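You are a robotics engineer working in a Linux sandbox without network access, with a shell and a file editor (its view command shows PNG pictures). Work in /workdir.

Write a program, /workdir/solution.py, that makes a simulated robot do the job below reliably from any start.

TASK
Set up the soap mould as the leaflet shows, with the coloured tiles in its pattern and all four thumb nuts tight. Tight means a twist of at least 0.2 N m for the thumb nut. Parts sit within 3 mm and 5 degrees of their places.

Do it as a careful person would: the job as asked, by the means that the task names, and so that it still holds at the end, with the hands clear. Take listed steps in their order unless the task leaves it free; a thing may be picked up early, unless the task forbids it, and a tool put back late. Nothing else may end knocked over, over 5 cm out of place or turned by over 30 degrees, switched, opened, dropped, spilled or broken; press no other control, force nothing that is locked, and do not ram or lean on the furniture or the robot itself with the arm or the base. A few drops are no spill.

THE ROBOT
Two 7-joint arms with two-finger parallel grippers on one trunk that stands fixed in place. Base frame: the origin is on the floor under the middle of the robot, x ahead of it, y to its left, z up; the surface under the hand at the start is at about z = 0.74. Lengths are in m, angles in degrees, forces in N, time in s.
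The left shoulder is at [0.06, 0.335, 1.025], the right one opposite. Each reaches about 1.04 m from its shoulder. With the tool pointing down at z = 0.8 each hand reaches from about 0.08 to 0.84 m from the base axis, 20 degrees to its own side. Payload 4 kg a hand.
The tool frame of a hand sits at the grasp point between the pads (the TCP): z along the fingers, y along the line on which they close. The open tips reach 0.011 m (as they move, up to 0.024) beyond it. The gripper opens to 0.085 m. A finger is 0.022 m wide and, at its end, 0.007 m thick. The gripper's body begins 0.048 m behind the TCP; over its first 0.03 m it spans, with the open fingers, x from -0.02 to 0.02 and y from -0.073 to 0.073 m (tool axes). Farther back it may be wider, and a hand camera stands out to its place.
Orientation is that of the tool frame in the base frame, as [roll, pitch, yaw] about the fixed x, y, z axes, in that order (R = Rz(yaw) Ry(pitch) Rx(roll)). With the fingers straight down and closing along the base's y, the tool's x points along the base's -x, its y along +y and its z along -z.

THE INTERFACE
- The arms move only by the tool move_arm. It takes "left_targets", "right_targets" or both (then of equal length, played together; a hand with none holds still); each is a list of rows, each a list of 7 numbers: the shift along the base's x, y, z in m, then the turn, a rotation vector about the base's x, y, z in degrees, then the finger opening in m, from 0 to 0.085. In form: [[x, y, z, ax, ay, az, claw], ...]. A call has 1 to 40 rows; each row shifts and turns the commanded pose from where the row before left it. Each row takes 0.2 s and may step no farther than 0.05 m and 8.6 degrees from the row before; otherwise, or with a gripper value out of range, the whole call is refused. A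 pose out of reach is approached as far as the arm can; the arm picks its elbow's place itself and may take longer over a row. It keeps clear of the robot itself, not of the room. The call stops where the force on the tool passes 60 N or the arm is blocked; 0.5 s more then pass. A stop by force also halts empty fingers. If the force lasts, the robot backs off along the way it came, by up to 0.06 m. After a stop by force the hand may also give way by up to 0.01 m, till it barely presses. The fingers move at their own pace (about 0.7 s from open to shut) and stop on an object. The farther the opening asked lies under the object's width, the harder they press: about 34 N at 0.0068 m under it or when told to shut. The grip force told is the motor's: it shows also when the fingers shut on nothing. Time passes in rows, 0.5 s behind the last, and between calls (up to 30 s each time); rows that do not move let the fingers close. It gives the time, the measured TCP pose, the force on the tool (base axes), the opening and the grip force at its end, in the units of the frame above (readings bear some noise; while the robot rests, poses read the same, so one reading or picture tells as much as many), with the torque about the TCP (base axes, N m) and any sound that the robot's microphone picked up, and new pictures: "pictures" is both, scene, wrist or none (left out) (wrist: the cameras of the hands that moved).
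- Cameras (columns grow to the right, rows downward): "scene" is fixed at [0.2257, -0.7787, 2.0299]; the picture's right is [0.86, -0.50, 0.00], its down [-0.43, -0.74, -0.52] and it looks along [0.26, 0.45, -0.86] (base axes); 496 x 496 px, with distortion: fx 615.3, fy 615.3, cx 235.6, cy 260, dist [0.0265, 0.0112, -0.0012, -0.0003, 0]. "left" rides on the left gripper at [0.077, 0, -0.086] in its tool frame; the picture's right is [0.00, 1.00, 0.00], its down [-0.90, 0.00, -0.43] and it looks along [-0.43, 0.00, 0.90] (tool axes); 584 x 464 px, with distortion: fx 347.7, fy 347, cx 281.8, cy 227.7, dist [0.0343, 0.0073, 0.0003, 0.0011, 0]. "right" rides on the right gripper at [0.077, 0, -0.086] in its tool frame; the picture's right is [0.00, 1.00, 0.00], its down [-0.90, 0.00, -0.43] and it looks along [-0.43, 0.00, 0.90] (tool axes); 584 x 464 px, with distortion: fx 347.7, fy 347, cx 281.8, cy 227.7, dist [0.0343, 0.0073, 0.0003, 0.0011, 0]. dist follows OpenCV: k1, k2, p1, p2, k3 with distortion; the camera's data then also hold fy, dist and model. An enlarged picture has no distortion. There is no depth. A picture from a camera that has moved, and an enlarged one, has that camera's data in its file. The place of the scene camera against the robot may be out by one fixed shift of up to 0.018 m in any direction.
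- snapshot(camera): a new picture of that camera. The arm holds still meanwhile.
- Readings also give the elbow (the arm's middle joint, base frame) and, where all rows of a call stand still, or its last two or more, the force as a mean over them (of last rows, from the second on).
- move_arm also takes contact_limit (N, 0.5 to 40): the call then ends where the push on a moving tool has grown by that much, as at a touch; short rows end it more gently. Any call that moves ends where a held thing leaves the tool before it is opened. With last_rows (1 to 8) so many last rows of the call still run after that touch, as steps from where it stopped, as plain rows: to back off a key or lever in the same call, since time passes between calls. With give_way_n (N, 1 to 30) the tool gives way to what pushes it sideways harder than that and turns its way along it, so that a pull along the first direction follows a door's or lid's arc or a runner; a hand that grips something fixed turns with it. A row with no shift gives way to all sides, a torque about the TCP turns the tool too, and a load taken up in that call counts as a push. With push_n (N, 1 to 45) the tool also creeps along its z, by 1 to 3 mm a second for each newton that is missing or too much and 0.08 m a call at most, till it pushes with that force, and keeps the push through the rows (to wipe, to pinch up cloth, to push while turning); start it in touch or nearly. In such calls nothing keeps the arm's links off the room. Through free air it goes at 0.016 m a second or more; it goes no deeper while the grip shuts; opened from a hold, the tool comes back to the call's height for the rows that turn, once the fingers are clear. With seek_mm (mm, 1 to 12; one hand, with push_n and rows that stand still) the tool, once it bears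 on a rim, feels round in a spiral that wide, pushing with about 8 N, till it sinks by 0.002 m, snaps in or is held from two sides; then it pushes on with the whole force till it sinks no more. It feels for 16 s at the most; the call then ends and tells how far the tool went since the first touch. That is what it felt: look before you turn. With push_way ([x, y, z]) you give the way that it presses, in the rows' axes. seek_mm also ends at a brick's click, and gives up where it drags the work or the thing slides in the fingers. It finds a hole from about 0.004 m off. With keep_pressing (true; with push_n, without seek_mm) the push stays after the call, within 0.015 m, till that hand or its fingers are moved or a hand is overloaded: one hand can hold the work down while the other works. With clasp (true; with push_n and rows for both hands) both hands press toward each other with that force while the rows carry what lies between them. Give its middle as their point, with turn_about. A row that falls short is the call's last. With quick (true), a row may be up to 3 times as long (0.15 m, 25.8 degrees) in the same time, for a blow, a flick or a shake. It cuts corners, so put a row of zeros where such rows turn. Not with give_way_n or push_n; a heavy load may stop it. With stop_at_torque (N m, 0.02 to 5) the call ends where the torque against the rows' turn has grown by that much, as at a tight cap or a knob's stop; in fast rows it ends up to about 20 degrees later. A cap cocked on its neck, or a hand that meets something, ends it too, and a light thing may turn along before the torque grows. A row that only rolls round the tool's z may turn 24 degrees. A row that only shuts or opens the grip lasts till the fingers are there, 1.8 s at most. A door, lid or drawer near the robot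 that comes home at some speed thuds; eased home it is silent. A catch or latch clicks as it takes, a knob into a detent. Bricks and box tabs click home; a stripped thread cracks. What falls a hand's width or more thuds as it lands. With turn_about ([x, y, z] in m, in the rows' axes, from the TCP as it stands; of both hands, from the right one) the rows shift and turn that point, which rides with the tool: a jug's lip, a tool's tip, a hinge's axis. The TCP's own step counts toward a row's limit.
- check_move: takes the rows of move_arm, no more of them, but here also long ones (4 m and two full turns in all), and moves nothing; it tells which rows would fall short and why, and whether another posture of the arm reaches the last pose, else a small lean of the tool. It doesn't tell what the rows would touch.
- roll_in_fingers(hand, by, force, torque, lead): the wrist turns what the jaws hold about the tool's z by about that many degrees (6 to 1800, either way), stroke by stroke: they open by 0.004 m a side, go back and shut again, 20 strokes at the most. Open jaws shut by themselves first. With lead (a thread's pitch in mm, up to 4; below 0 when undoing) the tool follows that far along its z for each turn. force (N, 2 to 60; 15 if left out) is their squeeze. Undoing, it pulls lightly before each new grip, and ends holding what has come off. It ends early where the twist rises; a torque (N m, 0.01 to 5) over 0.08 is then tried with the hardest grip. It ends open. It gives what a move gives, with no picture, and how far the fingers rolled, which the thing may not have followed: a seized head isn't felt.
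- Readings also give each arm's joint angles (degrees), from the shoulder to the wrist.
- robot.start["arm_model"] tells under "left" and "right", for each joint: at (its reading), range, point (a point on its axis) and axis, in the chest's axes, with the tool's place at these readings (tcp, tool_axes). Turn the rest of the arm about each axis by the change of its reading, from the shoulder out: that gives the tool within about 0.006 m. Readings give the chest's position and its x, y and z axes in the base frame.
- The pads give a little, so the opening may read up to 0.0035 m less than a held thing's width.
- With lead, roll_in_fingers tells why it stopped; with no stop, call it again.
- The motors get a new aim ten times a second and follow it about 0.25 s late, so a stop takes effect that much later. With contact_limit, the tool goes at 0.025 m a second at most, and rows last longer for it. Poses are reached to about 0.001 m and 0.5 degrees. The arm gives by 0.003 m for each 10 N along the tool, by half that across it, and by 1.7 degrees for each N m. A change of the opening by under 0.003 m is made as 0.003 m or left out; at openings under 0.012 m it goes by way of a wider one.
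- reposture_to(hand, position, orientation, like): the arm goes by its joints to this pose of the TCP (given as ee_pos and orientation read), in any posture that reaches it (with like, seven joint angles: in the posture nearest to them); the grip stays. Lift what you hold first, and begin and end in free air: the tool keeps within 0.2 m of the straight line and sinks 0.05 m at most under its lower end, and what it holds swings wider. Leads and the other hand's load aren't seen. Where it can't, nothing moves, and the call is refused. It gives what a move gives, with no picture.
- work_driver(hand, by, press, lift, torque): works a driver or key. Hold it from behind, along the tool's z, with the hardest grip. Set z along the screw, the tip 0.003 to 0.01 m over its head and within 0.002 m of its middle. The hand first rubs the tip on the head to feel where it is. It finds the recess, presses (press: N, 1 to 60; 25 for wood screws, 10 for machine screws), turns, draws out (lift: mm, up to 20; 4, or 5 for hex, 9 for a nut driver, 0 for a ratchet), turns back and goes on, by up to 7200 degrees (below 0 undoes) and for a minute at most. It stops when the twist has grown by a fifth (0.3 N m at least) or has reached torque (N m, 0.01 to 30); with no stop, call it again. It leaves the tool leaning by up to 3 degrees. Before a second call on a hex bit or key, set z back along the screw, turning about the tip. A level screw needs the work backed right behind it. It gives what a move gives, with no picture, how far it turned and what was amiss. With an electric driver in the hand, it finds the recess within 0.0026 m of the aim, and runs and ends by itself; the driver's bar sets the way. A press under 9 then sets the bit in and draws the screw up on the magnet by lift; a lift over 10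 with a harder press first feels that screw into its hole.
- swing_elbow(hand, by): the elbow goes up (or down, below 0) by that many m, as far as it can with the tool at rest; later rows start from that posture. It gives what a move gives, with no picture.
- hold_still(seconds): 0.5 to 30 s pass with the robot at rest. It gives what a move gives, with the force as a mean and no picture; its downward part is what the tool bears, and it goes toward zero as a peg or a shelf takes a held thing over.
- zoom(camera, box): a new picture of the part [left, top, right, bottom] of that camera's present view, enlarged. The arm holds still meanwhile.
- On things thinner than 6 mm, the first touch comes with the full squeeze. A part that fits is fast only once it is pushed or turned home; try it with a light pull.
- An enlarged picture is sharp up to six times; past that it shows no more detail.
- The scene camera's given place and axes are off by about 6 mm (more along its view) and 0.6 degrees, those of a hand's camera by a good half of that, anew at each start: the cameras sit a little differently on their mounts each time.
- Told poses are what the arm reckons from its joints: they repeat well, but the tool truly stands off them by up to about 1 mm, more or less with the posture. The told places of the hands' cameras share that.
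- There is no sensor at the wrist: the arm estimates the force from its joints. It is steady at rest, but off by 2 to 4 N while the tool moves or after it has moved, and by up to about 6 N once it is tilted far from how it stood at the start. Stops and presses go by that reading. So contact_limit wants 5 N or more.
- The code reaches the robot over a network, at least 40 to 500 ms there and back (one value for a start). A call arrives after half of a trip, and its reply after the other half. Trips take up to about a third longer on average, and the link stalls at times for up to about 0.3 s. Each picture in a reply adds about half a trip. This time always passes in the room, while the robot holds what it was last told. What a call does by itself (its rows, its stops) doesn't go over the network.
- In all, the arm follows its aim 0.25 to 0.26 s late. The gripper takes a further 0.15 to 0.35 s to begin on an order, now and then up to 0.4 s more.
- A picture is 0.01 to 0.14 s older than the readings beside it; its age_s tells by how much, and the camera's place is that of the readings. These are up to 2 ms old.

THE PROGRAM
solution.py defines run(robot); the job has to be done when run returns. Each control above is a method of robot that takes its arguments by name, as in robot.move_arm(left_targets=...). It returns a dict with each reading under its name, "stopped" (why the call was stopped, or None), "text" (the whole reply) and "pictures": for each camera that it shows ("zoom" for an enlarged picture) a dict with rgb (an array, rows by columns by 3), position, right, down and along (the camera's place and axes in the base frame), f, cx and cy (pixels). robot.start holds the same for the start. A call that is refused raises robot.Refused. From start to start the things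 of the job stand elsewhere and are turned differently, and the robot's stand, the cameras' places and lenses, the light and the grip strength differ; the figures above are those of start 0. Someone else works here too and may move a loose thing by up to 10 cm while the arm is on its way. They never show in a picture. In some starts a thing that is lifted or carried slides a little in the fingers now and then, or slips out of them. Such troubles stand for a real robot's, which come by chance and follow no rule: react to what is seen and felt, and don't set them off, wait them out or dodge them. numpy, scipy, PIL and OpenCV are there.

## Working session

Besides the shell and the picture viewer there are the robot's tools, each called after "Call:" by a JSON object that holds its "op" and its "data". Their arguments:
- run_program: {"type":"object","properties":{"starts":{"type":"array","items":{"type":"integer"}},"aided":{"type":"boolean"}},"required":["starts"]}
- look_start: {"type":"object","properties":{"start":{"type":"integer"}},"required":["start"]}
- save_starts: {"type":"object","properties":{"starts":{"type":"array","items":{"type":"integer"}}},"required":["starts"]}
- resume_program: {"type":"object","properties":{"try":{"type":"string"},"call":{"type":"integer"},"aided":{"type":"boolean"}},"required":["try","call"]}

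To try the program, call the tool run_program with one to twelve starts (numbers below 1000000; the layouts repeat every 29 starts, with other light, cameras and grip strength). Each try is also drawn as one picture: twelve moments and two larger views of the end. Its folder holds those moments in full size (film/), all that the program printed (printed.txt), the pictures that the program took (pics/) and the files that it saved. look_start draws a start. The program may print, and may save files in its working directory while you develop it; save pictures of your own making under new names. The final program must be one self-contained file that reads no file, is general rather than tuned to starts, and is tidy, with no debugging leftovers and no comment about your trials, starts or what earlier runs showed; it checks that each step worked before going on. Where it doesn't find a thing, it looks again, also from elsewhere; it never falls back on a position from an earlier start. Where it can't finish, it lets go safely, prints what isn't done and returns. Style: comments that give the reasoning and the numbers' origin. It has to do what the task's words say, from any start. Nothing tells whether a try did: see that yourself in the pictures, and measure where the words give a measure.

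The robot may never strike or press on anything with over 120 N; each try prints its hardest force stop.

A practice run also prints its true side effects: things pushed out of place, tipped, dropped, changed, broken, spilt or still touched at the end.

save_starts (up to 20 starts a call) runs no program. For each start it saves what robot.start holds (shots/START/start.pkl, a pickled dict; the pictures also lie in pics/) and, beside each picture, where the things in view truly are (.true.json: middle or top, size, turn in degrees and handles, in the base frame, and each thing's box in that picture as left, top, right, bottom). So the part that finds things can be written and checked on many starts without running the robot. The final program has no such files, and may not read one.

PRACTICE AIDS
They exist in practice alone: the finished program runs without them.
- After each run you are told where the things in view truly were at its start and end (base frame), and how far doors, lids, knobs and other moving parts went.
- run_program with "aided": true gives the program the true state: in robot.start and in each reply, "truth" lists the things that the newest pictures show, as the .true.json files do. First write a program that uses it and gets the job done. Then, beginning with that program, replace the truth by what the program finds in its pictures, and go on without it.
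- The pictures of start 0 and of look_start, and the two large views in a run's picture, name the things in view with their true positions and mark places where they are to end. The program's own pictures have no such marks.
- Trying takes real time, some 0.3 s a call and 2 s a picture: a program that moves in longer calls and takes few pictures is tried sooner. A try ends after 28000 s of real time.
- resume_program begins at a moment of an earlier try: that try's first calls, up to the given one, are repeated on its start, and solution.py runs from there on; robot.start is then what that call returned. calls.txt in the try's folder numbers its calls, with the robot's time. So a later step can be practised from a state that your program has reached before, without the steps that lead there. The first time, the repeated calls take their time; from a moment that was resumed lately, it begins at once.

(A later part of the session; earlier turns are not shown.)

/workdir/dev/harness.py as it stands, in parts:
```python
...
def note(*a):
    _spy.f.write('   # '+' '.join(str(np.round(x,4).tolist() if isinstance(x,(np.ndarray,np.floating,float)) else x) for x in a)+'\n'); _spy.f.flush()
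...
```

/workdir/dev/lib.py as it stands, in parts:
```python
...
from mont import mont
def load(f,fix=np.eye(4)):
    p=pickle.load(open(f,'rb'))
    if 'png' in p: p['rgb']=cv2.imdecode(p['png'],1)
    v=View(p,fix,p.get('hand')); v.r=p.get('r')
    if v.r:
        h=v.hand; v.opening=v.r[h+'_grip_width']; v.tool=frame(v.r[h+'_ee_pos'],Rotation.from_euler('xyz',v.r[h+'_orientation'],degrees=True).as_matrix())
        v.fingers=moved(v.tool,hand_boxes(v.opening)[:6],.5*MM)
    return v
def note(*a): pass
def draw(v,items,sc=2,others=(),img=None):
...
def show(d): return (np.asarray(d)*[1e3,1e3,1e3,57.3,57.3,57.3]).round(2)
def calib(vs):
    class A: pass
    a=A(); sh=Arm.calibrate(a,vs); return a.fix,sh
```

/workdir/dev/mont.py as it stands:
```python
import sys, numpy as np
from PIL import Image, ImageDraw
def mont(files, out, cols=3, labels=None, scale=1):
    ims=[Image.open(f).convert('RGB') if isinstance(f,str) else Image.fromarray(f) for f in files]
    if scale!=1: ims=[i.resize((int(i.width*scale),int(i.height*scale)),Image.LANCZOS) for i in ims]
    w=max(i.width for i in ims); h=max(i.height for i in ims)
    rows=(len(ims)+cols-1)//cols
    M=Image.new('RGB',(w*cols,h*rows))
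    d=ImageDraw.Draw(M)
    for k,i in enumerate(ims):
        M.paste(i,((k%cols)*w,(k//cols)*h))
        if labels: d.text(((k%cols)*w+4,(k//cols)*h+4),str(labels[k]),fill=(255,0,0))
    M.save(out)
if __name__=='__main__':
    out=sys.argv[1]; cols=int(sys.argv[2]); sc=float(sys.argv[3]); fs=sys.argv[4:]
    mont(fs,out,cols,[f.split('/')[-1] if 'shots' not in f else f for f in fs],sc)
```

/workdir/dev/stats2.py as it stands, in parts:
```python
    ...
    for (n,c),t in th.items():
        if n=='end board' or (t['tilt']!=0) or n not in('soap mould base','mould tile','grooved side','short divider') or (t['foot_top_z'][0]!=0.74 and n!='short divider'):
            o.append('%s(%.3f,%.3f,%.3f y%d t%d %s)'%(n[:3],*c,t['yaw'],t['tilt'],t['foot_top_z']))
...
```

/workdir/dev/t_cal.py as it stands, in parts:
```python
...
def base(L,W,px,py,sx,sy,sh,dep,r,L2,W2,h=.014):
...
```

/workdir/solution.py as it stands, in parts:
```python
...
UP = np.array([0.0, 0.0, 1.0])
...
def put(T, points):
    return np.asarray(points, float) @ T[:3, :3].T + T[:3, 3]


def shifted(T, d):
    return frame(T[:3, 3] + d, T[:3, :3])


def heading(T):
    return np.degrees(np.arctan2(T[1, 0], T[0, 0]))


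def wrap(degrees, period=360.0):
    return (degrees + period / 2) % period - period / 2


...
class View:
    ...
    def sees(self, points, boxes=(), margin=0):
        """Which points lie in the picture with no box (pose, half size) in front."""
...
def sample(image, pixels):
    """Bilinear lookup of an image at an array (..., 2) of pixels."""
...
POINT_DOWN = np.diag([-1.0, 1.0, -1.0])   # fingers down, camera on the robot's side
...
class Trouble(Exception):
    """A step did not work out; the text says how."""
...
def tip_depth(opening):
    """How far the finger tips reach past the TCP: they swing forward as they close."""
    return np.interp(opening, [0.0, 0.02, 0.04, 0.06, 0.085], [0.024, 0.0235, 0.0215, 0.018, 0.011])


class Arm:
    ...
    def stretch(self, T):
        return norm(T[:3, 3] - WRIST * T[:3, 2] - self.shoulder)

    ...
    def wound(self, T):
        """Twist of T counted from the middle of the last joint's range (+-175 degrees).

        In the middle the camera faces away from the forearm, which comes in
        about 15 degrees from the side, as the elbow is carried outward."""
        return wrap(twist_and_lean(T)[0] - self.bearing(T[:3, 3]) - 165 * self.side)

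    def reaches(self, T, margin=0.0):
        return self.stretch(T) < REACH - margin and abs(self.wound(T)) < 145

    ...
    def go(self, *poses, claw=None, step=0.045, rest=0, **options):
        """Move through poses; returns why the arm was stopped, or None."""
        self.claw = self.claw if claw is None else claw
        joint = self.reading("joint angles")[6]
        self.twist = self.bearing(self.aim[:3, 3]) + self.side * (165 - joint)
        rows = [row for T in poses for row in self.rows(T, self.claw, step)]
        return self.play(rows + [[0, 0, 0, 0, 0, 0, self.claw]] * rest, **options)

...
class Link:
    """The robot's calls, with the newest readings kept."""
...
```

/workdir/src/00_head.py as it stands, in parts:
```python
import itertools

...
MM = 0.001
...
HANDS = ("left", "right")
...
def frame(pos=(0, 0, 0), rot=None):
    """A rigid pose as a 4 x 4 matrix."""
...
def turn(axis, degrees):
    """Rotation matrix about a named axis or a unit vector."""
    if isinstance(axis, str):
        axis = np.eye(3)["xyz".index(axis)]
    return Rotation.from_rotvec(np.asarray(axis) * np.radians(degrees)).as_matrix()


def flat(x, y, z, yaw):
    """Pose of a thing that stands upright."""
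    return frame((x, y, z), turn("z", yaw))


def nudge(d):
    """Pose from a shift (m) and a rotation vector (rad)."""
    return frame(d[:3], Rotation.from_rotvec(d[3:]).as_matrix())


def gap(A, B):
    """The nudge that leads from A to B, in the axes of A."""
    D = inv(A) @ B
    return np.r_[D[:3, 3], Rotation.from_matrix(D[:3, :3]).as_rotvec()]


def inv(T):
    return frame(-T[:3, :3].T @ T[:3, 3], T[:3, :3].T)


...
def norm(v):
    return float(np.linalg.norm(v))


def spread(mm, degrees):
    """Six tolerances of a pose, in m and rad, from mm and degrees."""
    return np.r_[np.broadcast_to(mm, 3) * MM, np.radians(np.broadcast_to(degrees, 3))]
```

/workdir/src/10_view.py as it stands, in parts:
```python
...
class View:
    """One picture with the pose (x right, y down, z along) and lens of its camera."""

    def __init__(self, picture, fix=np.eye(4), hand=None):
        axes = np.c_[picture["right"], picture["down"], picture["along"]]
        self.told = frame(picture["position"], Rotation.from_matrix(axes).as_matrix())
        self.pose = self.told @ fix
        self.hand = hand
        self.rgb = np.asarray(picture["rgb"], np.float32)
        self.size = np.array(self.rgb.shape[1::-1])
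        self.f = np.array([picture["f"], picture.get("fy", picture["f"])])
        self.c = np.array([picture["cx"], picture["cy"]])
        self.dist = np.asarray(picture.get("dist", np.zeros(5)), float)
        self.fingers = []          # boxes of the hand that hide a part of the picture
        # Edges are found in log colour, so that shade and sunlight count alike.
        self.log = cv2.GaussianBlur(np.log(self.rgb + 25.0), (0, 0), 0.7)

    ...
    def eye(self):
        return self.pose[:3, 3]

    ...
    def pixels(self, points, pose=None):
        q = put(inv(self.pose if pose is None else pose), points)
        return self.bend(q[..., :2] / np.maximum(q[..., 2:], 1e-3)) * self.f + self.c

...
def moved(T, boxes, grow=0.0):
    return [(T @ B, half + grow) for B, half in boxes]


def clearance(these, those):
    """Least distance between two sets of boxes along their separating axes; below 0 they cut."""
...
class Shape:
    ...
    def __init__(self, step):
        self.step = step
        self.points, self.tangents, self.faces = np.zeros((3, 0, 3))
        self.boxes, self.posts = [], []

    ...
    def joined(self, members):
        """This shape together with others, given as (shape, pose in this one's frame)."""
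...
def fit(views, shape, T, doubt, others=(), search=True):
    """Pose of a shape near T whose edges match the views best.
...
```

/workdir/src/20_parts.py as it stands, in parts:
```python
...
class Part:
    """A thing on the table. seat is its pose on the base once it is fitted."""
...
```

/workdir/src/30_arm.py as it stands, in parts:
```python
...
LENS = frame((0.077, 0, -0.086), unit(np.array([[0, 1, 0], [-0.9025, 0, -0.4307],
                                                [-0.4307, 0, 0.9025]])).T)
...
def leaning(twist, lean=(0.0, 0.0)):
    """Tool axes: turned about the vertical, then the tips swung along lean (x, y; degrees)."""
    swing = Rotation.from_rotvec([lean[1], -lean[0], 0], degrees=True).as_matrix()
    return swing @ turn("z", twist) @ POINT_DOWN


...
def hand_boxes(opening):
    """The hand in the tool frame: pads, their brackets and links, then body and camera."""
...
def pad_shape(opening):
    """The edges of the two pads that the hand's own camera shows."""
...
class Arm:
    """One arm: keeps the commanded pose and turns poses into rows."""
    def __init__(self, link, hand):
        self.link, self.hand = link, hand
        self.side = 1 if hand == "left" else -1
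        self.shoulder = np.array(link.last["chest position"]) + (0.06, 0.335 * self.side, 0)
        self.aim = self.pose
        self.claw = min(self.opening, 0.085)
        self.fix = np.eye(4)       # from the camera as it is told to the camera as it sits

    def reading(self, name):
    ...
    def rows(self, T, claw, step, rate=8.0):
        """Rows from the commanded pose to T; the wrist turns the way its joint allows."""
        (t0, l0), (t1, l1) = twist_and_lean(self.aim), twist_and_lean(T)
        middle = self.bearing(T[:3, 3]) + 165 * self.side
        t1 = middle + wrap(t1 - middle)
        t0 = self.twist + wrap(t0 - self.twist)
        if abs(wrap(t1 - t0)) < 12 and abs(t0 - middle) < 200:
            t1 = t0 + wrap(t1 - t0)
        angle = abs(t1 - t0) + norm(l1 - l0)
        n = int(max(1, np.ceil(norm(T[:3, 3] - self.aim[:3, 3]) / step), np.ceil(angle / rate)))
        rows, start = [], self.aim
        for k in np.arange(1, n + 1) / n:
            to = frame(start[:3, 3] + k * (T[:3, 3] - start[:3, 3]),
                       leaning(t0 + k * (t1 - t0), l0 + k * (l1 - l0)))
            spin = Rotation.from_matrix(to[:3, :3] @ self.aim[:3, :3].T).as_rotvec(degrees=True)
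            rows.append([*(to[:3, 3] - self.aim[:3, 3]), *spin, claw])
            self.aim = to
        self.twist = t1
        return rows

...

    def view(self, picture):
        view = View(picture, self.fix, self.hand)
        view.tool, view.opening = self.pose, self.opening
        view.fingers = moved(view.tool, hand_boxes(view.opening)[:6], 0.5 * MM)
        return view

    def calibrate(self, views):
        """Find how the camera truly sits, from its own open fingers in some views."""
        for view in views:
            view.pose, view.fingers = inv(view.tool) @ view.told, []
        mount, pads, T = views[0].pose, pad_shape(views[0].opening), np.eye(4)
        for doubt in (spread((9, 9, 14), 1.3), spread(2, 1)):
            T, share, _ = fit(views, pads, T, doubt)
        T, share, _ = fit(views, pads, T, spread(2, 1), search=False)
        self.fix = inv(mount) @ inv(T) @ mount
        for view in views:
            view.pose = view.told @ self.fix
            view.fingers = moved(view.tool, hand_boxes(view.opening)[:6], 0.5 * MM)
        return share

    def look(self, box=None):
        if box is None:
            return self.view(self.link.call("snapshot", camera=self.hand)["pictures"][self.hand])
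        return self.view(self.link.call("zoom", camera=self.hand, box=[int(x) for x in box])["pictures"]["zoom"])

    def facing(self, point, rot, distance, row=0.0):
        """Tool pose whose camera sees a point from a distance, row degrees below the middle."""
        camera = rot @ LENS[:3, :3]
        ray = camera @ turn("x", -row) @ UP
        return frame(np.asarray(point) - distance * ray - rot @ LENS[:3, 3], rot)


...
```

```bash
cd /workdir/dev && cat > t1.py <<'E'
from lib import *
for st,pose in ((61,(.537,.015,3)),(65,(.54,-.05,-90)),(72,(.524,-.07,-90))):
    fs=sorted(glob.glob(f'/workdir/runs/009_start{st}/p*.pkl'))
    for k,h in enumerate(HANDS):
        vs=[load(fs[12*k+i]) for i in (0,1,2,3,10,11)]
        fix,sh=calib(vs)
        P=flat(pose[0],pose[1],.74,pose[2])
        Ts=[fit([v],BASE.shape,P,spread([4,4,4],[.3,.3,1.5]))[0] for v in vs]
        Ts=[fit([v],BASE.shape,T,spread(2,.3))[0] for v,T in zip(vs,Ts)]
        D=[inv(v.pose)@T for v,T in zip(vs,Ts)]
        out=[]
        for cams in ([v.pose for v in vs],[v.tool@inv(vs[0].tool)@vs[0].pose for v in vs]):
            def r(x): return np.concatenate([gap(flat(*x[6:10]),c@nudge(x[:6])@t)*[1,1,.5,.05,.05,.15] for c,t in zip(cams,D)])*1000
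            s=least_squares(r,np.r_[np.zeros(6),pose[0],pose[1],.74,pose[2]])
            out.append((s.fun.reshape(-1,6).std(0)/[1,1,.5,.05/.0573,.05/.0573,.15/.0573]).round(2))
        print(st,h,*out)
E
python t1.py; sed -n 1,60p ../runs/005_start0/printed.txt | cut -c1-200
```

```text
61 left [0.12 0.23 0.24 0.06 0.1  0.02] [0.15 0.12 0.22 0.07 0.11 0.02]
61 right [0.12 0.12 0.33 0.03 0.11 0.03] [0.19 0.19 0.49 0.05 0.14 0.05]
65 left [0.12 0.1  0.14 0.05 0.1  0.04] [0.13 0.15 0.24 0.08 0.11 0.03]
65 right [0.06 0.05 0.24 0.08 0.1  0.04] [0.13 0.13 0.23 0.09 0.1  0.06]
72 left [0.18 0.15 0.21 0.1  0.07 0.04] [0.09 0.11 0.15 0.09 0.08 0.07]
72 right [0.05 0.09 0.18 0.11 0.07 0.04] [0.09 0.09 0.2  0.08 0.07 0.04]
left 1.6 [0.4997, 0.35, 1.0499] [-179.8, 0.1, 179.9] [1.9, -0.2, -1.2] 0.0851 0.2 None
right 4.8 [0.5508, -0.0998, 0.8996] [-179.9, 0.1, 90.1] [0.9, -1.3, -0.3] 0.0205 0.1 None
hold 6.0 [0.5509, -0.1001, 0.8996] [-179.8, 0.1, 90.0] [0.4, 1.0, -1.0] [-0.14, 0.13, 0.06] [1.2, 47.3, -46.6, 77.2, 34.6, 70.2, 39.9] 0.0205
hold 7.3 [0.5509, -0.1001, 0.8996] [-179.8, 0.1, 90.0] [0.5, 1.0, -1.0] [-0.12, 0.14, 0.05] [1.2, 47.3, -46.6, 77.2, 34.6, 70.2, 39.9] 0.0205
hold 8.5 [0.5509, -0.1001, 0.8996] [-179.8, 0.1, 90.0] [0.6, 0.9, -1.0] [-0.11, 0.17, 0.07] [1.2, 47.3, -46.6, 77.2, 34.5, 70.2, 39.9] 0.0205
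zero 9.4 [0.5509, -0.1001, 0.8996] [-179.8, 0.1, 90.0] [0.5, 1.0, -0.9] [-0.15, 0.14, 0.05] [1.2, 47.3, -46.6, 77.2, 34.6, 70.2, 39.9] 0.0205
zero 10.3 [0.5509, -0.1001, 0.8996] [-179.8, 0.1, 90.0] [0.6, 0.8, -1.3] [-0.11, 0.16, 0.06] [1.2, 47.3, -46.6, 77.2, 34.5, 70.2, 39.9] 0.0205
x+.3 11.2 [0.5509, -0.1001, 0.8996] [-179.8, 0.1, 90.0] [0.7, 1.0, -1.0] [-0.13, 0.16, 0.06] [1.2, 47.3, -46.6, 77.2, 34.6, 70.2, 39.9] 0.0205
x+.3 12.1 [0.5509, -0.1001, 0.8996] [-179.8, 0.1, 90.0] [0.6, 1.1, -1.3] [-0.15, 0.15, 0.06] [1.2, 47.3, -46.6, 77.2, 34.6, 70.2, 39.9] 0.0205
x+.3 13.0 [0.5515, -0.1008, 0.8999] [-179.8, 0.1, 90.0] [-0.2, -1.0, -0.1] [0.13, 0.08, 0.1] [1.2, 47.3, -46.6, 77.1, 34.6, 70.3, 40.0] 0.0205
x+.3 13.9 [0.5519, -0.1003, 0.9001] [-179.8, 0.1, 90.0] [0.3, -2.1, 0.3] [0.26, 0.16, 0.08] [1.3, 47.4, -46.5, 77.0, 34.6, 70.3, 40.0] 0.0205
x+.3 14.8 [0.5519, -0.1004, 0.9001] [-179.8, 0.1, 90.0] [-0.2, -0.8, 0.8] [0.08, 0.03, 0.09] [1.3, 47.4, -46.5, 77.0, 34.5, 70.3, 40.0] 0.0205
x-.3 15.7 [0.5519, -0.1004, 0.9001] [-179.8, 0.1, 90.0] [-0.2, -0.5, 0.8] [0.04, 0.04, 0.08] [1.3, 47.4, -46.5, 77.0, 34.6, 70.3, 40.0] 0.0205
x-.3 16.6 [0.5519, -0.1004, 0.9001] [-179.8, 0.1, 90.0] [-0.1, -0.7, 0.7] [0.06, 0.04, 0.09] [1.3, 47.4, -46.5, 77.0, 34.5, 70.3, 40.0] 0.0205
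x-.3 17.5 [0.5511, -0.0999, 0.9] [-179.8, 0.1, 90.0] [0.3, -0.1, 0.0] [0.06, 0.05, 0.11] [1.3, 47.3, -46.5, 77.1, 34.5, 70.2, 39.9] 0.0205
x-.3 18.4 [0.5511, -0.1, 0.9001] [-179.8, 0.1, 90.0] [0.1, -0.4, 0.2] [0.1, 0.02, 0.11] [1.3, 47.3, -46.5, 77.1, 34.5, 70.3, 39.9] 0.0205
x-.3 19.4 [0.5511, -0.1, 0.9] [-179.8, 0.1, 90.0] [0.2, -0.2, 0.3] [0.08, 0.03, 0.12] [1.3, 47.3, -46.5, 77.1, 34.5, 70.3, 39.9] 0.0205
y+.3 20.3 [0.5511, -0.1, 0.9] [-179.8, 0.1, 90.0] [0.2, -0.1, 0.2] [0.07, 0.03, 0.12] [1.3, 47.3, -46.5, 77.1, 34.5, 70.3, 39.9] 0.0205
y+.3 21.2 [0.5511, -0.1, 0.9] [-179.8, 0.1, 90.0] [0.1, -0.2, 0.2] [0.06, 0.01, 0.13] [1.3, 47.3, -46.5, 77.1, 34.5, 70.3, 39.9] 0.0205
y+.3 22.1 [0.5511, -0.1, 0.9] [-179.8, 0.1, 90.0] [0.2, -0.3, 0.2] [0.09, 0.03, 0.12] [1.3, 47.3, -46.5, 77.1, 34.5, 70.3, 39.9] 0.0205
y+.3 23.0 [0.5503, -0.0994, 0.9] [-179.8, 0.1, 90.0] [0.8, -0.4, -1.5] [0.14, 0.14, 0.11] [1.4, 47.2, -46.5, 77.2, 34.5, 70.2, 39.8] 0.0205
yaw+.2 23.9 [0.5503, -0.0994, 0.8999] [-179.8, 0.1, 90.0] [0.7, -0.2, -1.7] [0.12, 0.13, 0.12] [1.4, 47.2, -46.5, 77.2, 34.5, 70.2, 39.8] 0.0205
yaw+.2 24.8 [0.5507, -0.0984, 0.9001] [-179.8, 0.1, 90.5] [0.0, -0.4, 0.5] [0.04, 0.04, 0.1] [1.4, 47.4, -46.6, 77.0, 34.6, 70.3, 40.2] 0.0205
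yaw+.2 25.7 [0.5508, -0.0984, 0.9] [-179.8, 0.1, 90.5] [0.0, -0.5, 0.3] [0.04, 0.04, 0.11] [1.4, 47.4, -46.6, 77.0, 34.6, 70.3, 40.2] 0.0205
yaw+.2 26.6 [0.5508, -0.0984, 0.9] [-179.8, 0.1, 90.5] [0.0, -0.2, 0.3] [0.03, 0.04, 0.11] [1.4, 47.4, -46.6, 77.0, 34.6, 70.3, 40.2] 0.0205
yaw-.2 27.5 [0.5508, -0.0984, 0.9] [-179.8, 0.1, 90.5] [0.1, -0.3, 0.2] [0.03, 0.05, 0.11] [1.4, 47.4, -46.6, 77.0, 34.6, 70.3, 40.2] 0.0205
yaw-.2 28.4 [0.5508, -0.0984, 0.9] [-179.8, 0.1, 90.5] [0.3, -0.3, 0.5] [0.01, 0.08, 0.1] [1.4, 47.4, -46.6, 77.0, 34.6, 70.3, 40.2] 0.0205
yaw-.2 29.3 [0.5507, -0.0983, 0.8999] [-179.8, 0.1, 90.0] [-0.9, 0.6, 0.2] [-0.16, -0.02, 0.13] [1.5, 47.3, -46.5, 77.0, 34.5, 70.3, 39.8] 0.0205
yaw-.2 30.2 [0.5508, -0.0984, 0.9001] [-179.8, 0.1, 90.0] [-0.8, 0.5, -0.2] [-0.14, -0.02, 0.12] [1.5, 47.3, -46.5, 77.0, 34.5, 70.3, 39.8] 0.0205
z-5 31.2 [0.5506, -0.0989, 0.895] [-179.8, 0.2, 90.0] [1.5, 1.4, 1.0] [-0.24, 0.39, 0.15] [1.5, 47.6, -46.3, 77.5, 34.7, 69.6, 39.6] 0.0205
z-5 32.1 [0.5504, -0.0993, 0.89] [-179.8, 0.2, 90.0] [-0.3, 0.4, 0.5] [-0.01, 0.12, 0.17] [1.5, 47.9, -46.1, 77.9, 34.9, 69.0, 39.4] 0.0205
z-5 33.0 [0.5507, -0.099, 0.8844] [-179.8, 0.1, 90.0] [-0.5, -0.6, 1.2] [0.13, 0.01, 0.26] [1.6, 48.3, -45.8, 78.3, 35.2, 68.2, 39.2] 0.0205
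z-5 33.9 [0.5507, -0.0988, 0.8798] [-179.8, 0.2, 90.0] [-0.1, -1.1, -0.7] [0.18, 0.04, 0.19] [1.7, 48.6, -45.6, 78.6, 35.4, 67.7, 39.1] 0.0205
hold 36.6 [0.5509, -0.0988, 0.8801] [-179.8, 0.1, 90.0] [-0.1, -1.4, -0.6] [0.23, 0.04, 0.18] [1.7, 48.6, -45.6, 78.6, 35.4, 67.7, 39.1] 0.0205
hold 39.3 [0.5509, -0.0988, 0.8801] [-179.8, 0.1, 90.0] [-0.2, -1.2, -0.5] [0.18, 0.03, 0.19] [1.7, 48.6, -45.6, 78.6, 35.4, 67.7, 39.1] 0.0205
{'stopped': None, 'text': 'right hand would fall short: row 2, 3, 4 (row 2: joint 4 at its end (1 is at the shoulder); short by 0.012 m and 0.0 degrees; another posture of the arm reaches the last pos
{'stopped': None, 'text': 'every row is in reach', 'every row is in reach': '', 'pictures': {}}
{'stopped': None, 'text': 'time_s: 42.8\nleft_ee_pos: [0.5, 0.3501, 1.0498]\nleft_orientation: [180.0, 0.0, 180.0]\nleft_contact_force: [2.0, 0.5, -0.7]\nleft_ft_torque: [-0.04, 0.26, -0.05]\nleft_gri
```

```bash
cd /workdir && python - <<'E'
s=open('src/10_view.py').read()
s=s.replace('''    def __init__(self, picture, fix=np.eye(4), hand=None):
        axes = np.c_[picture["right"], picture["down"], picture["along"]]
        self.told = frame(picture["position"], Rotation.from_matrix(axes).as_matrix())
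        self.pose = self.told @ fix
        self.hand = hand
''','''    def __init__(self, picture, pose, fingers=()):
        self.pose = pose
        self.fingers = fingers     # boxes of the hand that hide a part of the picture
''').replace('''        self.fingers = []          # boxes of the hand that hide a part of the picture
''','')
open('src/10_view.py','w').write(s)
s=open('src/30_arm.py').read()
a=s.index('    def view(self'); b=s.index('    def look(self')
s=s[:a]+'''    def view(self, picture):
        fingers = moved(self.pose, hand_boxes(self.opening)[:6], 0.5 * MM)
        return View(picture, self.pose @ self.mount, fingers)

    def calibrate(self, views):
        """Find how the camera truly sits, from the open fingers in some of its views."""
        tools = [view.pose @ inv(self.mount) for view in views]
        own = [copy.copy(view) for view in views]
        for view in own:
            view.pose, view.fingers = self.mount, ()
        pads, T = pad_shape(self.opening), np.eye(4)
        for doubt in (spread((9, 9, 14), 1.3), spread(2, 1)):
            T = fit(own, pads, T, doubt)[0]
        T, share, _ = fit(own, pads, T, spread(2, 1), search=False)
        self.mount = inv(T) @ self.mount
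        for view, tool in zip(views, tools):
            view.pose = tool @ self.mount
        return share

'''+s[b:]
s=s.replace("        self.fix = np.eye(4)       # from the camera as it is told to the camera as it sits\n","        self.mount = LENS          # the camera in the tool frame\n")
s=s.replace('''        rows, start = [], self.aim
        for k in np.arange(1, n + 1) / n:
            to = frame(start[:3, 3] + k * (T[:3, 3] - start[:3, 3]),
                       leaning(t0 + k * (t1 - t0), l0 + k * (l1 - l0)))
''','''        # A lean that is the same within the hand at both ends turns with it: the load stays level.
        swept = (t1 - t0) * (norm(turn("z", t1 - t0)[:2, :2] @ l0 - l1) < 6)
        l1 = turn("z", -swept)[:2, :2] @ l1
        rows, start = [], self.aim
        for k in np.arange(1, n + 1) / n:
            lean = turn("z", k * swept)[:2, :2] @ (l0 + k * (l1 - l0))
            to = frame(start[:3, 3] + k * (T[:3, 3] - start[:3, 3]), leaning(t0 + k * (t1 - t0), lean))
''')
s=s.replace('''    def facing(self''','''    def close_up(self, points, margin=25):
        """An enlarged view of the part of the picture that holds some points."""
        at = self.wide.pixels(points, self.pose @ self.mount)
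        size = self.wide.size
        low, high = np.clip(at.min(0) - margin, 0, size), np.clip(at.max(0) + margin, 0, size)
        half = size * np.clip(((high - low) / size).max(), 1 / 5, 1) / 2
        middle = np.clip((low + high) / 2, half, size - half)
        return self.look([*(middle - half), *(middle + half)])

    def facing(self''')
s=s.replace("        self.mount = LENS          # the camera in the tool frame\n","        self.mount = LENS          # the camera in the tool frame\n        self.wide = self.view(link.last[\"pictures\"][hand])\n")
open('src/30_arm.py','w').write(s)
s=open('src/00_head.py').read().replace('import itertools','import copy\nimport itertools'); open('src/00_head.py','w').write(s)
s=open('dev/lib.py').read()
a=s.index('def load('); b=s.index('def note')
s=s[:a]+'''def load(f,mount=LENS):
    p=pickle.load(open(f,'rb'))
    if 'png' in p: p['rgb']=cv2.imdecode(p['png'],1)
    r=p['r']; h=p['hand']; w=r[h+'_grip_width']; tool=frame(r[h+'_ee_pos'],Rotation.from_euler('xyz',r[h+'_orientation'],degrees=True).as_matrix())
    v=View(p,tool@mount,moved(tool,hand_boxes(w)[:6],.5*MM)); v.r=r; v.hand=h; v.opening=w; v.tool=tool
    v.told=frame(p['position'],np.c_[p['right'],p['down'],p['along']])
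    return v
'''+s[b:]
s=s.replace("a=A(); sh=Arm.calibrate(a,vs); return a.fix,sh","a=A(); a.mount=LENS; a.opening=vs[0].opening; sh=Arm.calibrate(a,vs); return a.mount,sh")
open('dev/lib.py','w').write(s)
E
cd dev && cat > t1.py <<'E'
from lib import *
for st,pose in ((61,(.537,.015,3)),(65,(.54,-.05,-90)),(72,(.524,-.07,-90))):
    fs=sorted(glob.glob(f'/workdir/runs/009_start{st}/p*.pkl'))
    for k,h in enumerate(HANDS):
        vs=[load(fs[12*k+i]) for i in (0,1,2,3,10,11)]
        m,sh=calib(vs); m2,_=calib([load(fs[12*k+i]) for i in (4,5)])
        P=flat(pose[0],pose[1],.74,pose[2])
        Ts=[fit([v],BASE.shape,P,spread([4,4,4],[0,0,1.5]))[0] for v in vs]
        Ts=[fit([v],BASE.shape,T,spread(2,[0,0,.5])) for v,T in zip(vs,Ts)]
        G=np.array([show(gap(P,T[0])) for T in Ts])[:,[0,1,2,5]]
        print(st,h,round(sh,2),show(gap(m,m2)),G.mean(0).round(2),G.std(0).round(2),[round(T[1],2) for T in Ts])
E
python t1.py
```

```text
61 left 0.99 [ 0.04 -0.07  0.02 -0.01 -0.05  0.02] [-0.02  0.29 -0.38  0.15] [0.14 0.28 0.27 0.03] [1.0, 0.95, 0.99, 0.99, 0.99, 0.99]
61 right 0.99 [-0.03 -0.06 -0.1   0.   -0.01  0.03] [ 0.76  0.83 -0.08  0.02] [0.23 0.61 0.5  0.04] [1.0, 0.98, 0.99, 1.0, 1.0, 1.0]
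65 left 0.99 [ 0.2  -0.05  0.03 -0.   -0.11  0.05] [ 0.4   0.05 -0.21  0.05] [0.34 0.14 0.23 0.04] [1.0, 0.98, 1.0, 0.98, 0.98, 0.99]
65 right 1.0 [ 0.07 -0.12  0.03 -0.04 -0.06  0.02] [ 0.09 -0.09 -0.38 -0.06] [0.18 0.29 0.27 0.05] [1.0, 0.97, 1.0, 0.95, 1.0, 0.99]
72 left 1.0 [-0.07 -0.16 -0.05 -0.06  0.    0.  ] [-0.83 -0.48 -0.73  0.29] [0.23 0.2  0.13 0.04] [1.0, 0.99, 1.0, 1.0, 0.98, 0.98]
72 right 1.0 [ 0.15 -0.21 -0.06 -0.11 -0.09  0.04] [-0.09 -0.07 -0.54  0.27] [0.21 0.24 0.29 0.03] [0.99, 0.98, 0.99, 0.97, 1.0, 0.99]
```

```bash
cd /workdir && cat > src/60_job.py <<'E'


# ---------------------------------------------------------------- handling

CRUISE = TABLE + 0.085      # hand and load travel above this: the nuts on their studs reach 0.071


def lowest(boxes):
    return min(T[2, 3] - np.abs(T[2, :3]) @ half for T, half in boxes)


class Grip:
    """A way to hold a part: the tool's pose in the part's frame, and the finger openings."""

    def __init__(self, kind, offset, twist, lean, play):
        rot = turn("z", twist) @ turn("y", lean) @ POINT_DOWN
        # A leaning pad reaches down with its corner, so its middle stays higher.
        tips = np.array([offset, 0, kind.size[2] - kind.depth + 0.010 * abs(np.sin(np.radians(lean)))])
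        self.tool = frame(tips - rot[:, 2] * tip_depth(kind.width), rot)
        self.width, self.open, self.lean = kind.width, kind.width + 2 * play, lean


class Bench:
    """The two arms and what is known of the things on the table."""

    def __init__(self, robot):
        self.link = Link(robot)
        self.arms = [Arm(self.link, hand) for hand in HANDS]
        self.parts, self.base, self.rack = [], None, None
        self.furniture = []

    def things(self, *but):
        return [p for p in (self.base, self.rack, *self.parts) if p is not None and p not in but]

    def obstacles(self, point, *but, within=0.33):
        return self.furniture + [b for p in self.things(*but) if norm(p.middle - point) < within for b in p.bulk]

    def screens(self, *but):
        return [b for p in self.things(*but) for b in moved(np.eye(4), p.solids, -0.15 * MM)]

    def room(self, tool, opening, *but):
        """Clearance of a hand from the table and from all things but the named ones."""
        hand = moved(tool, hand_boxes(opening))
        return min(clearance(hand, self.obstacles(tool[:3, 3], *but)), lowest(hand) - TABLE + 2 * MM)

    def raised(self, tool, load=()):
        """The tool pose lifted as far as it takes to clear all things."""
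        low = lowest(moved(tool, [*hand_boxes(0.03), *load]))
        return shifted(tool, UP * max(0.0, CRUISE - low))

    def park(self, arm):
        home = frame((0.38, 0.5 * arm.side, 1.08), leaning(90 * arm.side))
        if norm(arm.aim[:3, 3] - home[:3, 3]) > 0.01:
            arm.go(self.raised(arm.aim), home)

    def travel(self, arm, goal, claw=None, load=()):
        for other in self.arms:
            if other is not arm:
                self.park(other)
        path = [self.raised(arm.aim, load), self.raised(goal, load), goal]
        stopped = arm.go(*path, claw=claw, rest=2)
        if stopped:
            raise Trouble(f"the {arm.hand} arm was stopped on its way: {stopped}")

    def plans(self, part, places):
        """Ways (arm, grip, place) to take a part and set it at one of the places, best first."""
        kind, found = part.kind, []
        twists = range(0, 360, 30) if kind is NUT else (0, 180)
        for arm, offset, twist, lean in itertools.product(
                self.arms, kind.offsets, twists, (0, 12, -12, 24, -24, 36, -36)):
            grip = Grip(kind, offset, twist, lean, 7 * MM)
            take = part.pose @ grip.tool
            load = moved(inv(grip.tool), [kind.hull])
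            if not (arm.reaches(take) and arm.reaches(self.raised(take, load))):
                continue
            room = self.room(take, grip.open, part)
            for place in places:
                give = place @ grip.tool
                if arm.reaches(give) and arm.reaches(self.raised(give, load)):
                    least = min(room, self.room(give, grip.width + 8 * MM, part))
                    if least > 1.5 * MM:
                        cost = (abs(lean) + (abs(arm.wound(take)) + abs(arm.wound(give))) / 30
                                - min(least, 8 * MM) / MM + 10 * arm.stretch(give))
                        found.append((cost, arm, grip, place))
        return [plan[1:] for plan in sorted(found, key=lambda plan: plan[0])]

    def pick(self, arm, part, grip):
        take = part.pose @ grip.tool
        self.travel(arm, self.raised(take @ frame((0, 0, -0.06))), claw=0.085)
        view = arm.look()
        T, share, n = fit([view], part.kind.shape, part.pose, spread((4, 4, 1), (0, 0, 3)), self.screens(part))
        note("pick", part, gap(part.pose, T) * [1e3, 1e3, 1e3, 57, 57, 57], share, n)  #dev
        part.pose = T
        take = part.pose @ grip.tool
        arm.go(take @ frame((0, 0, -0.045)), claw=grip.open, rest=2)
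        stopped = arm.go(take, contact_limit=10)
        arm.go(claw=0.0, rest=1)
        note("grip", stopped, arm.opening)  #dev
        arm.held = inv(take) @ part.pose
        arm.go(shifted(arm.aim, UP * 0.02), step=0.01)

    def in_hand(self, arm, part, view):
        loose = 3 if part.kind.colour else 0.3
        T, share, n = fit([view], part.kind.shape, arm.pose @ arm.held,
                          spread((2, 0.5, 1), (0.3, 2, loose)), search=True)
        note("in hand", gap(arm.pose @ arm.held, T) * [1e3, 1e3, 1e3, 57, 57, 57], share, n)  #dev
        arm.held = inv(arm.pose) @ T
        part.pose = T

    def mould(self):
        return BASE.shape.joined([(p.kind.shape, p.seat) for p in self.parts if p.seat is not None])

    def set_base(self, T):
        self.base.pose = T
        for p in self.parts:
            if p.seat is not None:
                p.pose = T @ p.seat

    def sight_base(self, view, load=(), doubt=3):
        T, share, n = fit([view], self.mould(), self.base.pose, spread((doubt, doubt, 1), (0, 0, doubt / 3)), load)
        note("base", gap(self.base.pose, T) * [1e3, 1e3, 1e3, 57, 57, 57], share, n)  #dev
        self.set_base(T)

    def sight_fitted(self, views, part, load=()):
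        T, share, n = fit(views, part.kind.shape, part.pose, spread((1, 1, 0.2), (0, 0, 0.5)), [*self.screens(part), *load])
        note("fitted", part, gap(part.pose, T) * [1e3, 1e3, 1e3, 57, 57, 57], share, n)  #dev
        part.pose, part.seat = T, inv(self.base.pose) @ T
E
cat > dev/main1.py <<'E'


def S(d): return np.round(np.asarray(d)*[1e3,1e3,1e3,57.3,57.3,57.3],2)
def from_truth(b,robot):
    tr=robot.start['truth']; parts=[]
    shorts=[t for t in tr if 'short' in t['name']]
    for t in tr:
        n=t['name']; c=t['centre']; z=t['foot_top_z'][0]
        if 'base' in n: b.base=Part(BASE,flat(c[0],c[1],z,t['yaw']))
        if 'tile' in n: parts.append(Part(TILES['pink'],flat(c[0],c[1],z,t['yaw']+90)))
        if 'side' in n: parts.append(Part(SIDE,flat(c[0],c[1],z,t['yaw'])))
        if 'end' in n: parts.append(Part(END,flat(c[0],c[1],z,t['yaw']+90)))
        if 'short' in n: parts.append(Part(SHORT,flat(c[0],c[1],z,t['yaw'])))
    m=shorts[1]; R=flat(*m['centre'][:2],TABLE,m['yaw'])@frame((-.027,.042,0))
    b.rack=Part(RACK,R); parts.append(Part(LONG,R@flat(-.069,0,.008,90)))
    b.parts=parts
    views={}
    for a in b.arms:
        b.park(a)
    for a in b.arms:
        vs=[]
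        for y in (.4,.15):
            b.travel(a,a.facing((0.62,y*a.side,TABLE),leaning(90*a.side,(0,-12*a.side)),.42,-13.5),claw=.085); vs.append(a.look())
        note('calib',a.calibrate(vs),S(gap(LENS,a.mount))); views[a.hand]=vs
    for p in parts:
        if p.kind is SIDE:
            r=[fit(views['left'],SIDE.shape,p.pose@flat(0,0,0,k),spread((2,2,1),(0,0,1))) for k in (0,180)]
            note('side',[x[1] for x in r]); p.pose=max(r,key=lambda x:x[1])[0]
        if p.kind.colour:
            r=[fit(views['right'],TILES[c].shape,p.pose,spread((2,2,1),(0,0,1))) for c in COLOURS]
            v=[v for v in views['right'] if v.sees(p.middle[None])[0]]
            if v:
                rgb=sample(v[0].rgb,v[0].pixels(p.middle[None]))[0]; R_,G_,B_=rgb
                c='blue' if B_>R_*1.2 and B_>G_ else 'green' if G_>R_*1.15 else 'yellow' if G_>B_*1.3 else 'pink'
                p.kind=TILES[c]; note(c,rgb,[x[1] for x in r])

def seats(kind):
    if kind is SIDE: return [[flat(0,k*.070,.014,90+90*k)] for k in (1,-1)]
    if kind is END: return [[flat(x,0,.014,a) for a in (90,-90)] for x in (-.0954,.0954)]
    if kind is SHORT: return [[flat(x,0,.014,a) for a in (90,-90)] for x in (-.046,0,.046)]
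    if kind is LONG: return [[flat(0,0,.014,a) for a in (0,180)]]
    return [[flat(x*MM,y*MM,.0105,a) for a in (90,-90)] for x,y in POCKETS]

def fit_part(b,part,options):
    places=[b.base.pose@s for s in options]
    pl=b.plans(part,places)
    if not pl: note('no plan',part); print('no plan',part); return
    arm,grip,place=pl[0]; seat=options[[i for i,p in enumerate(places) if p is place][0]]
    note('=====',part,arm.hand,grip.lean)
    b.pick(arm,part,grip)
    load=moved(arm.held,[part.kind.hull])
    entry={SIDE:.051,END:.040,SHORT:.040,LONG:.040}.get(part.kind,.007)
    def tool(h,seat_=None): return shifted(b.base.pose@(seat if seat_ is None else seat_),UP*h)@inv(arm.held)
    b.travel(arm,b.raised(tool(0),load),load=load)
    v=arm.look(); b.in_hand(arm,part,v); b.sight_base(v,part.solids)
    if part.kind in (END,SHORT):
        sides=[p for p in b.parts if p.kind is SIDE and p.seat is not None]
        for s in sides: b.sight_fitted([v],s,part.solids)
        g=[put(s.seat,(put(inv(s.seat),seat[:3,3])[0].round(3)*0+min((x*MM for x,w in GROOVES),key=lambda x:abs(x-put(inv(s.seat),seat[:3,3])[0])),.005,0)) for s in sides]
        d=g[0]-g[1]; mid=(g[0]+g[1])/2; yaw=np.degrees(np.arctan2(d[1],d[0])); yaw=heading(seat)+wrap(yaw-heading(seat),180)
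        note('span',norm(d)*1000,mid*1000,yaw); seat=flat(mid[0],mid[1],.014,yaw)
    arm.go(tool(entry+.004),step=.02,rest=2)
    note('hover err',S(gap(tool(entry+.004),arm.pose)))
    v=arm.look(); b.in_hand(arm,part,v); b.sight_base(v,part.solids,1)
    note('hover err2',S(gap(tool(entry+.004),arm.pose)))
    goal=tool(entry-.002)
    arm.go(goal,step=.002,rest=1)
    note('entry',S(gap(goal,arm.pose)),arm.force)
    if arm.pose[2,3]-goal[2,3]>.001:
        arm.look()
        for k,(dx,dy) in enumerate([(0,1),(0,-1),(1,0),(-1,0),(1,1),(-1,-1),(1,-1),(-1,1)]):
            arm.go(goal@frame((dx*.0012,dy*.0012,0)),rest=1)
            note('wiggle',dx,dy,S(gap(goal,arm.pose)),arm.force)
            if arm.pose[2,3]-goal[2,3]<.0007: break
    goal=tool(-.0005)
    st=arm.go(goal,step=.003,contact_limit=10)
    note('down',st,S(gap(goal,arm.pose)),arm.force)
    arm.go(claw=grip.width+.010,rest=1)
    arm.go(b.raised(shifted(arm.aim,UP*.06)),rest=1)
    part.seat=seat; part.pose=b.base.pose@seat
    v=arm.look(); b.sight_base(v); b.sight_fitted([v],part)

def run(robot):
    b=Bench(robot); from_truth(b,robot)
    tiles=[p for p in b.parts if p.kind.colour]
    for p,o in list(zip(tiles,seats(None)))[2:6]: fit_part(b,p,o)
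    for kind in (SIDE,END,SHORT,LONG):
        for p,o in zip([p for p in b.parts if p.kind is kind],seats(kind)): fit_part(b,p,o)
    for a in b.arms: b.park(a)
E
cat > dev/mk <<'E'
#!/bin/sh
cd /workdir; cat src/[0-8]*.py "$@" dev/harness.py > solution.py; python -m py_compile solution.py && rm -rf __pycache__
E
chmod +x dev/mk; dev/mk dev/main1.py
```

```text
(no output)
```

Call:
{"op": "run_program", "data": {"starts": [0], "aided": true}}

```text
start 0: the program ran to its end; ended at 385 s after 238 calls; force stops 0; side effects: none; picture: runs/010_start0/film.png
truly, at the start (base frame, m): soap mould base middle [0.583, -0.012, 0.772], turned 167.0 degrees; mould tile middle [0.497, -0.527, 0.749], turned 55.0 degrees; mould tile middle [0.671, -0.603, 0.749], turned -153.0 degrees; mould tile middle [0.742, -0.368, 0.749], turned -177.0 degrees; mould tile middle [0.656, -0.463, 0.749], turned -55.0 degrees; mould tile middle [0.594, -0.214, 0.749], turned -95.0 degrees; mould tile middle [0.84, -0.412, 0.749], turned -33.0 degrees; mould tile middle [0.809, -0.142, 0.749], turned 132.0 degrees; mould tile middle [0.716, -0.186, 0.749], turned 157.0 degrees; grooved side middle [0.539, 0.249, 0.76], turned -102.0 degrees; grooved side middle [0.447, 0.309, 0.76], turned -102.0 degrees; end board middle [0.773, 0.401, 0.76], turned 45.0 degrees; end board middle [0.628, 0.467, 0.76], turned -97.0 degrees; short divider middle [0.704, 0.25, 0.768], turned 0.0 degrees; short divider middle [0.704, 0.208, 0.768], turned 0.0 degrees; short divider middle [0.704, 0.166, 0.768], turned 0.0 degrees
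truly, at the end (base frame, m): soap mould base middle [0.578, -0.02, 0.772], turned 171.0 degrees; mould tile middle [0.497, -0.527, 0.749], turned 55.0 degrees; mould tile middle [0.671, -0.603, 0.749], turned -153.0 degrees; mould tile middle [0.55, -0.047, 0.761], turned 171.0 degrees; mould tile middle [0.505, -0.04, 0.761], turned -9.0 degrees; mould tile middle [0.651, 0.0, 0.761], turned -9.0 degrees; mould tile middle [0.606, 0.007, 0.761], turned -9.0 degrees; mould tile middle [0.809, -0.142, 0.749], turned 132.0 degrees; mould tile middle [0.716, -0.186, 0.749], turned 157.0 degrees; grooved side middle [0.566, -0.089, 0.775], turned 171.0 degrees; grooved side middle [0.588, 0.049, 0.775], turned -9.0 degrees; end board middle [0.672, -0.035, 0.775], turned -9.0 degrees; end board middle [0.48, -0.002, 0.795], turned 173.0 degrees; short divider middle [0.586, -0.026, 0.765], turned -37.0 degrees; short divider middle [0.555, -0.016, 0.772], turned -61.0 degrees; short divider middle [0.532, -0.012, 0.788], turned -99.0 degrees
```

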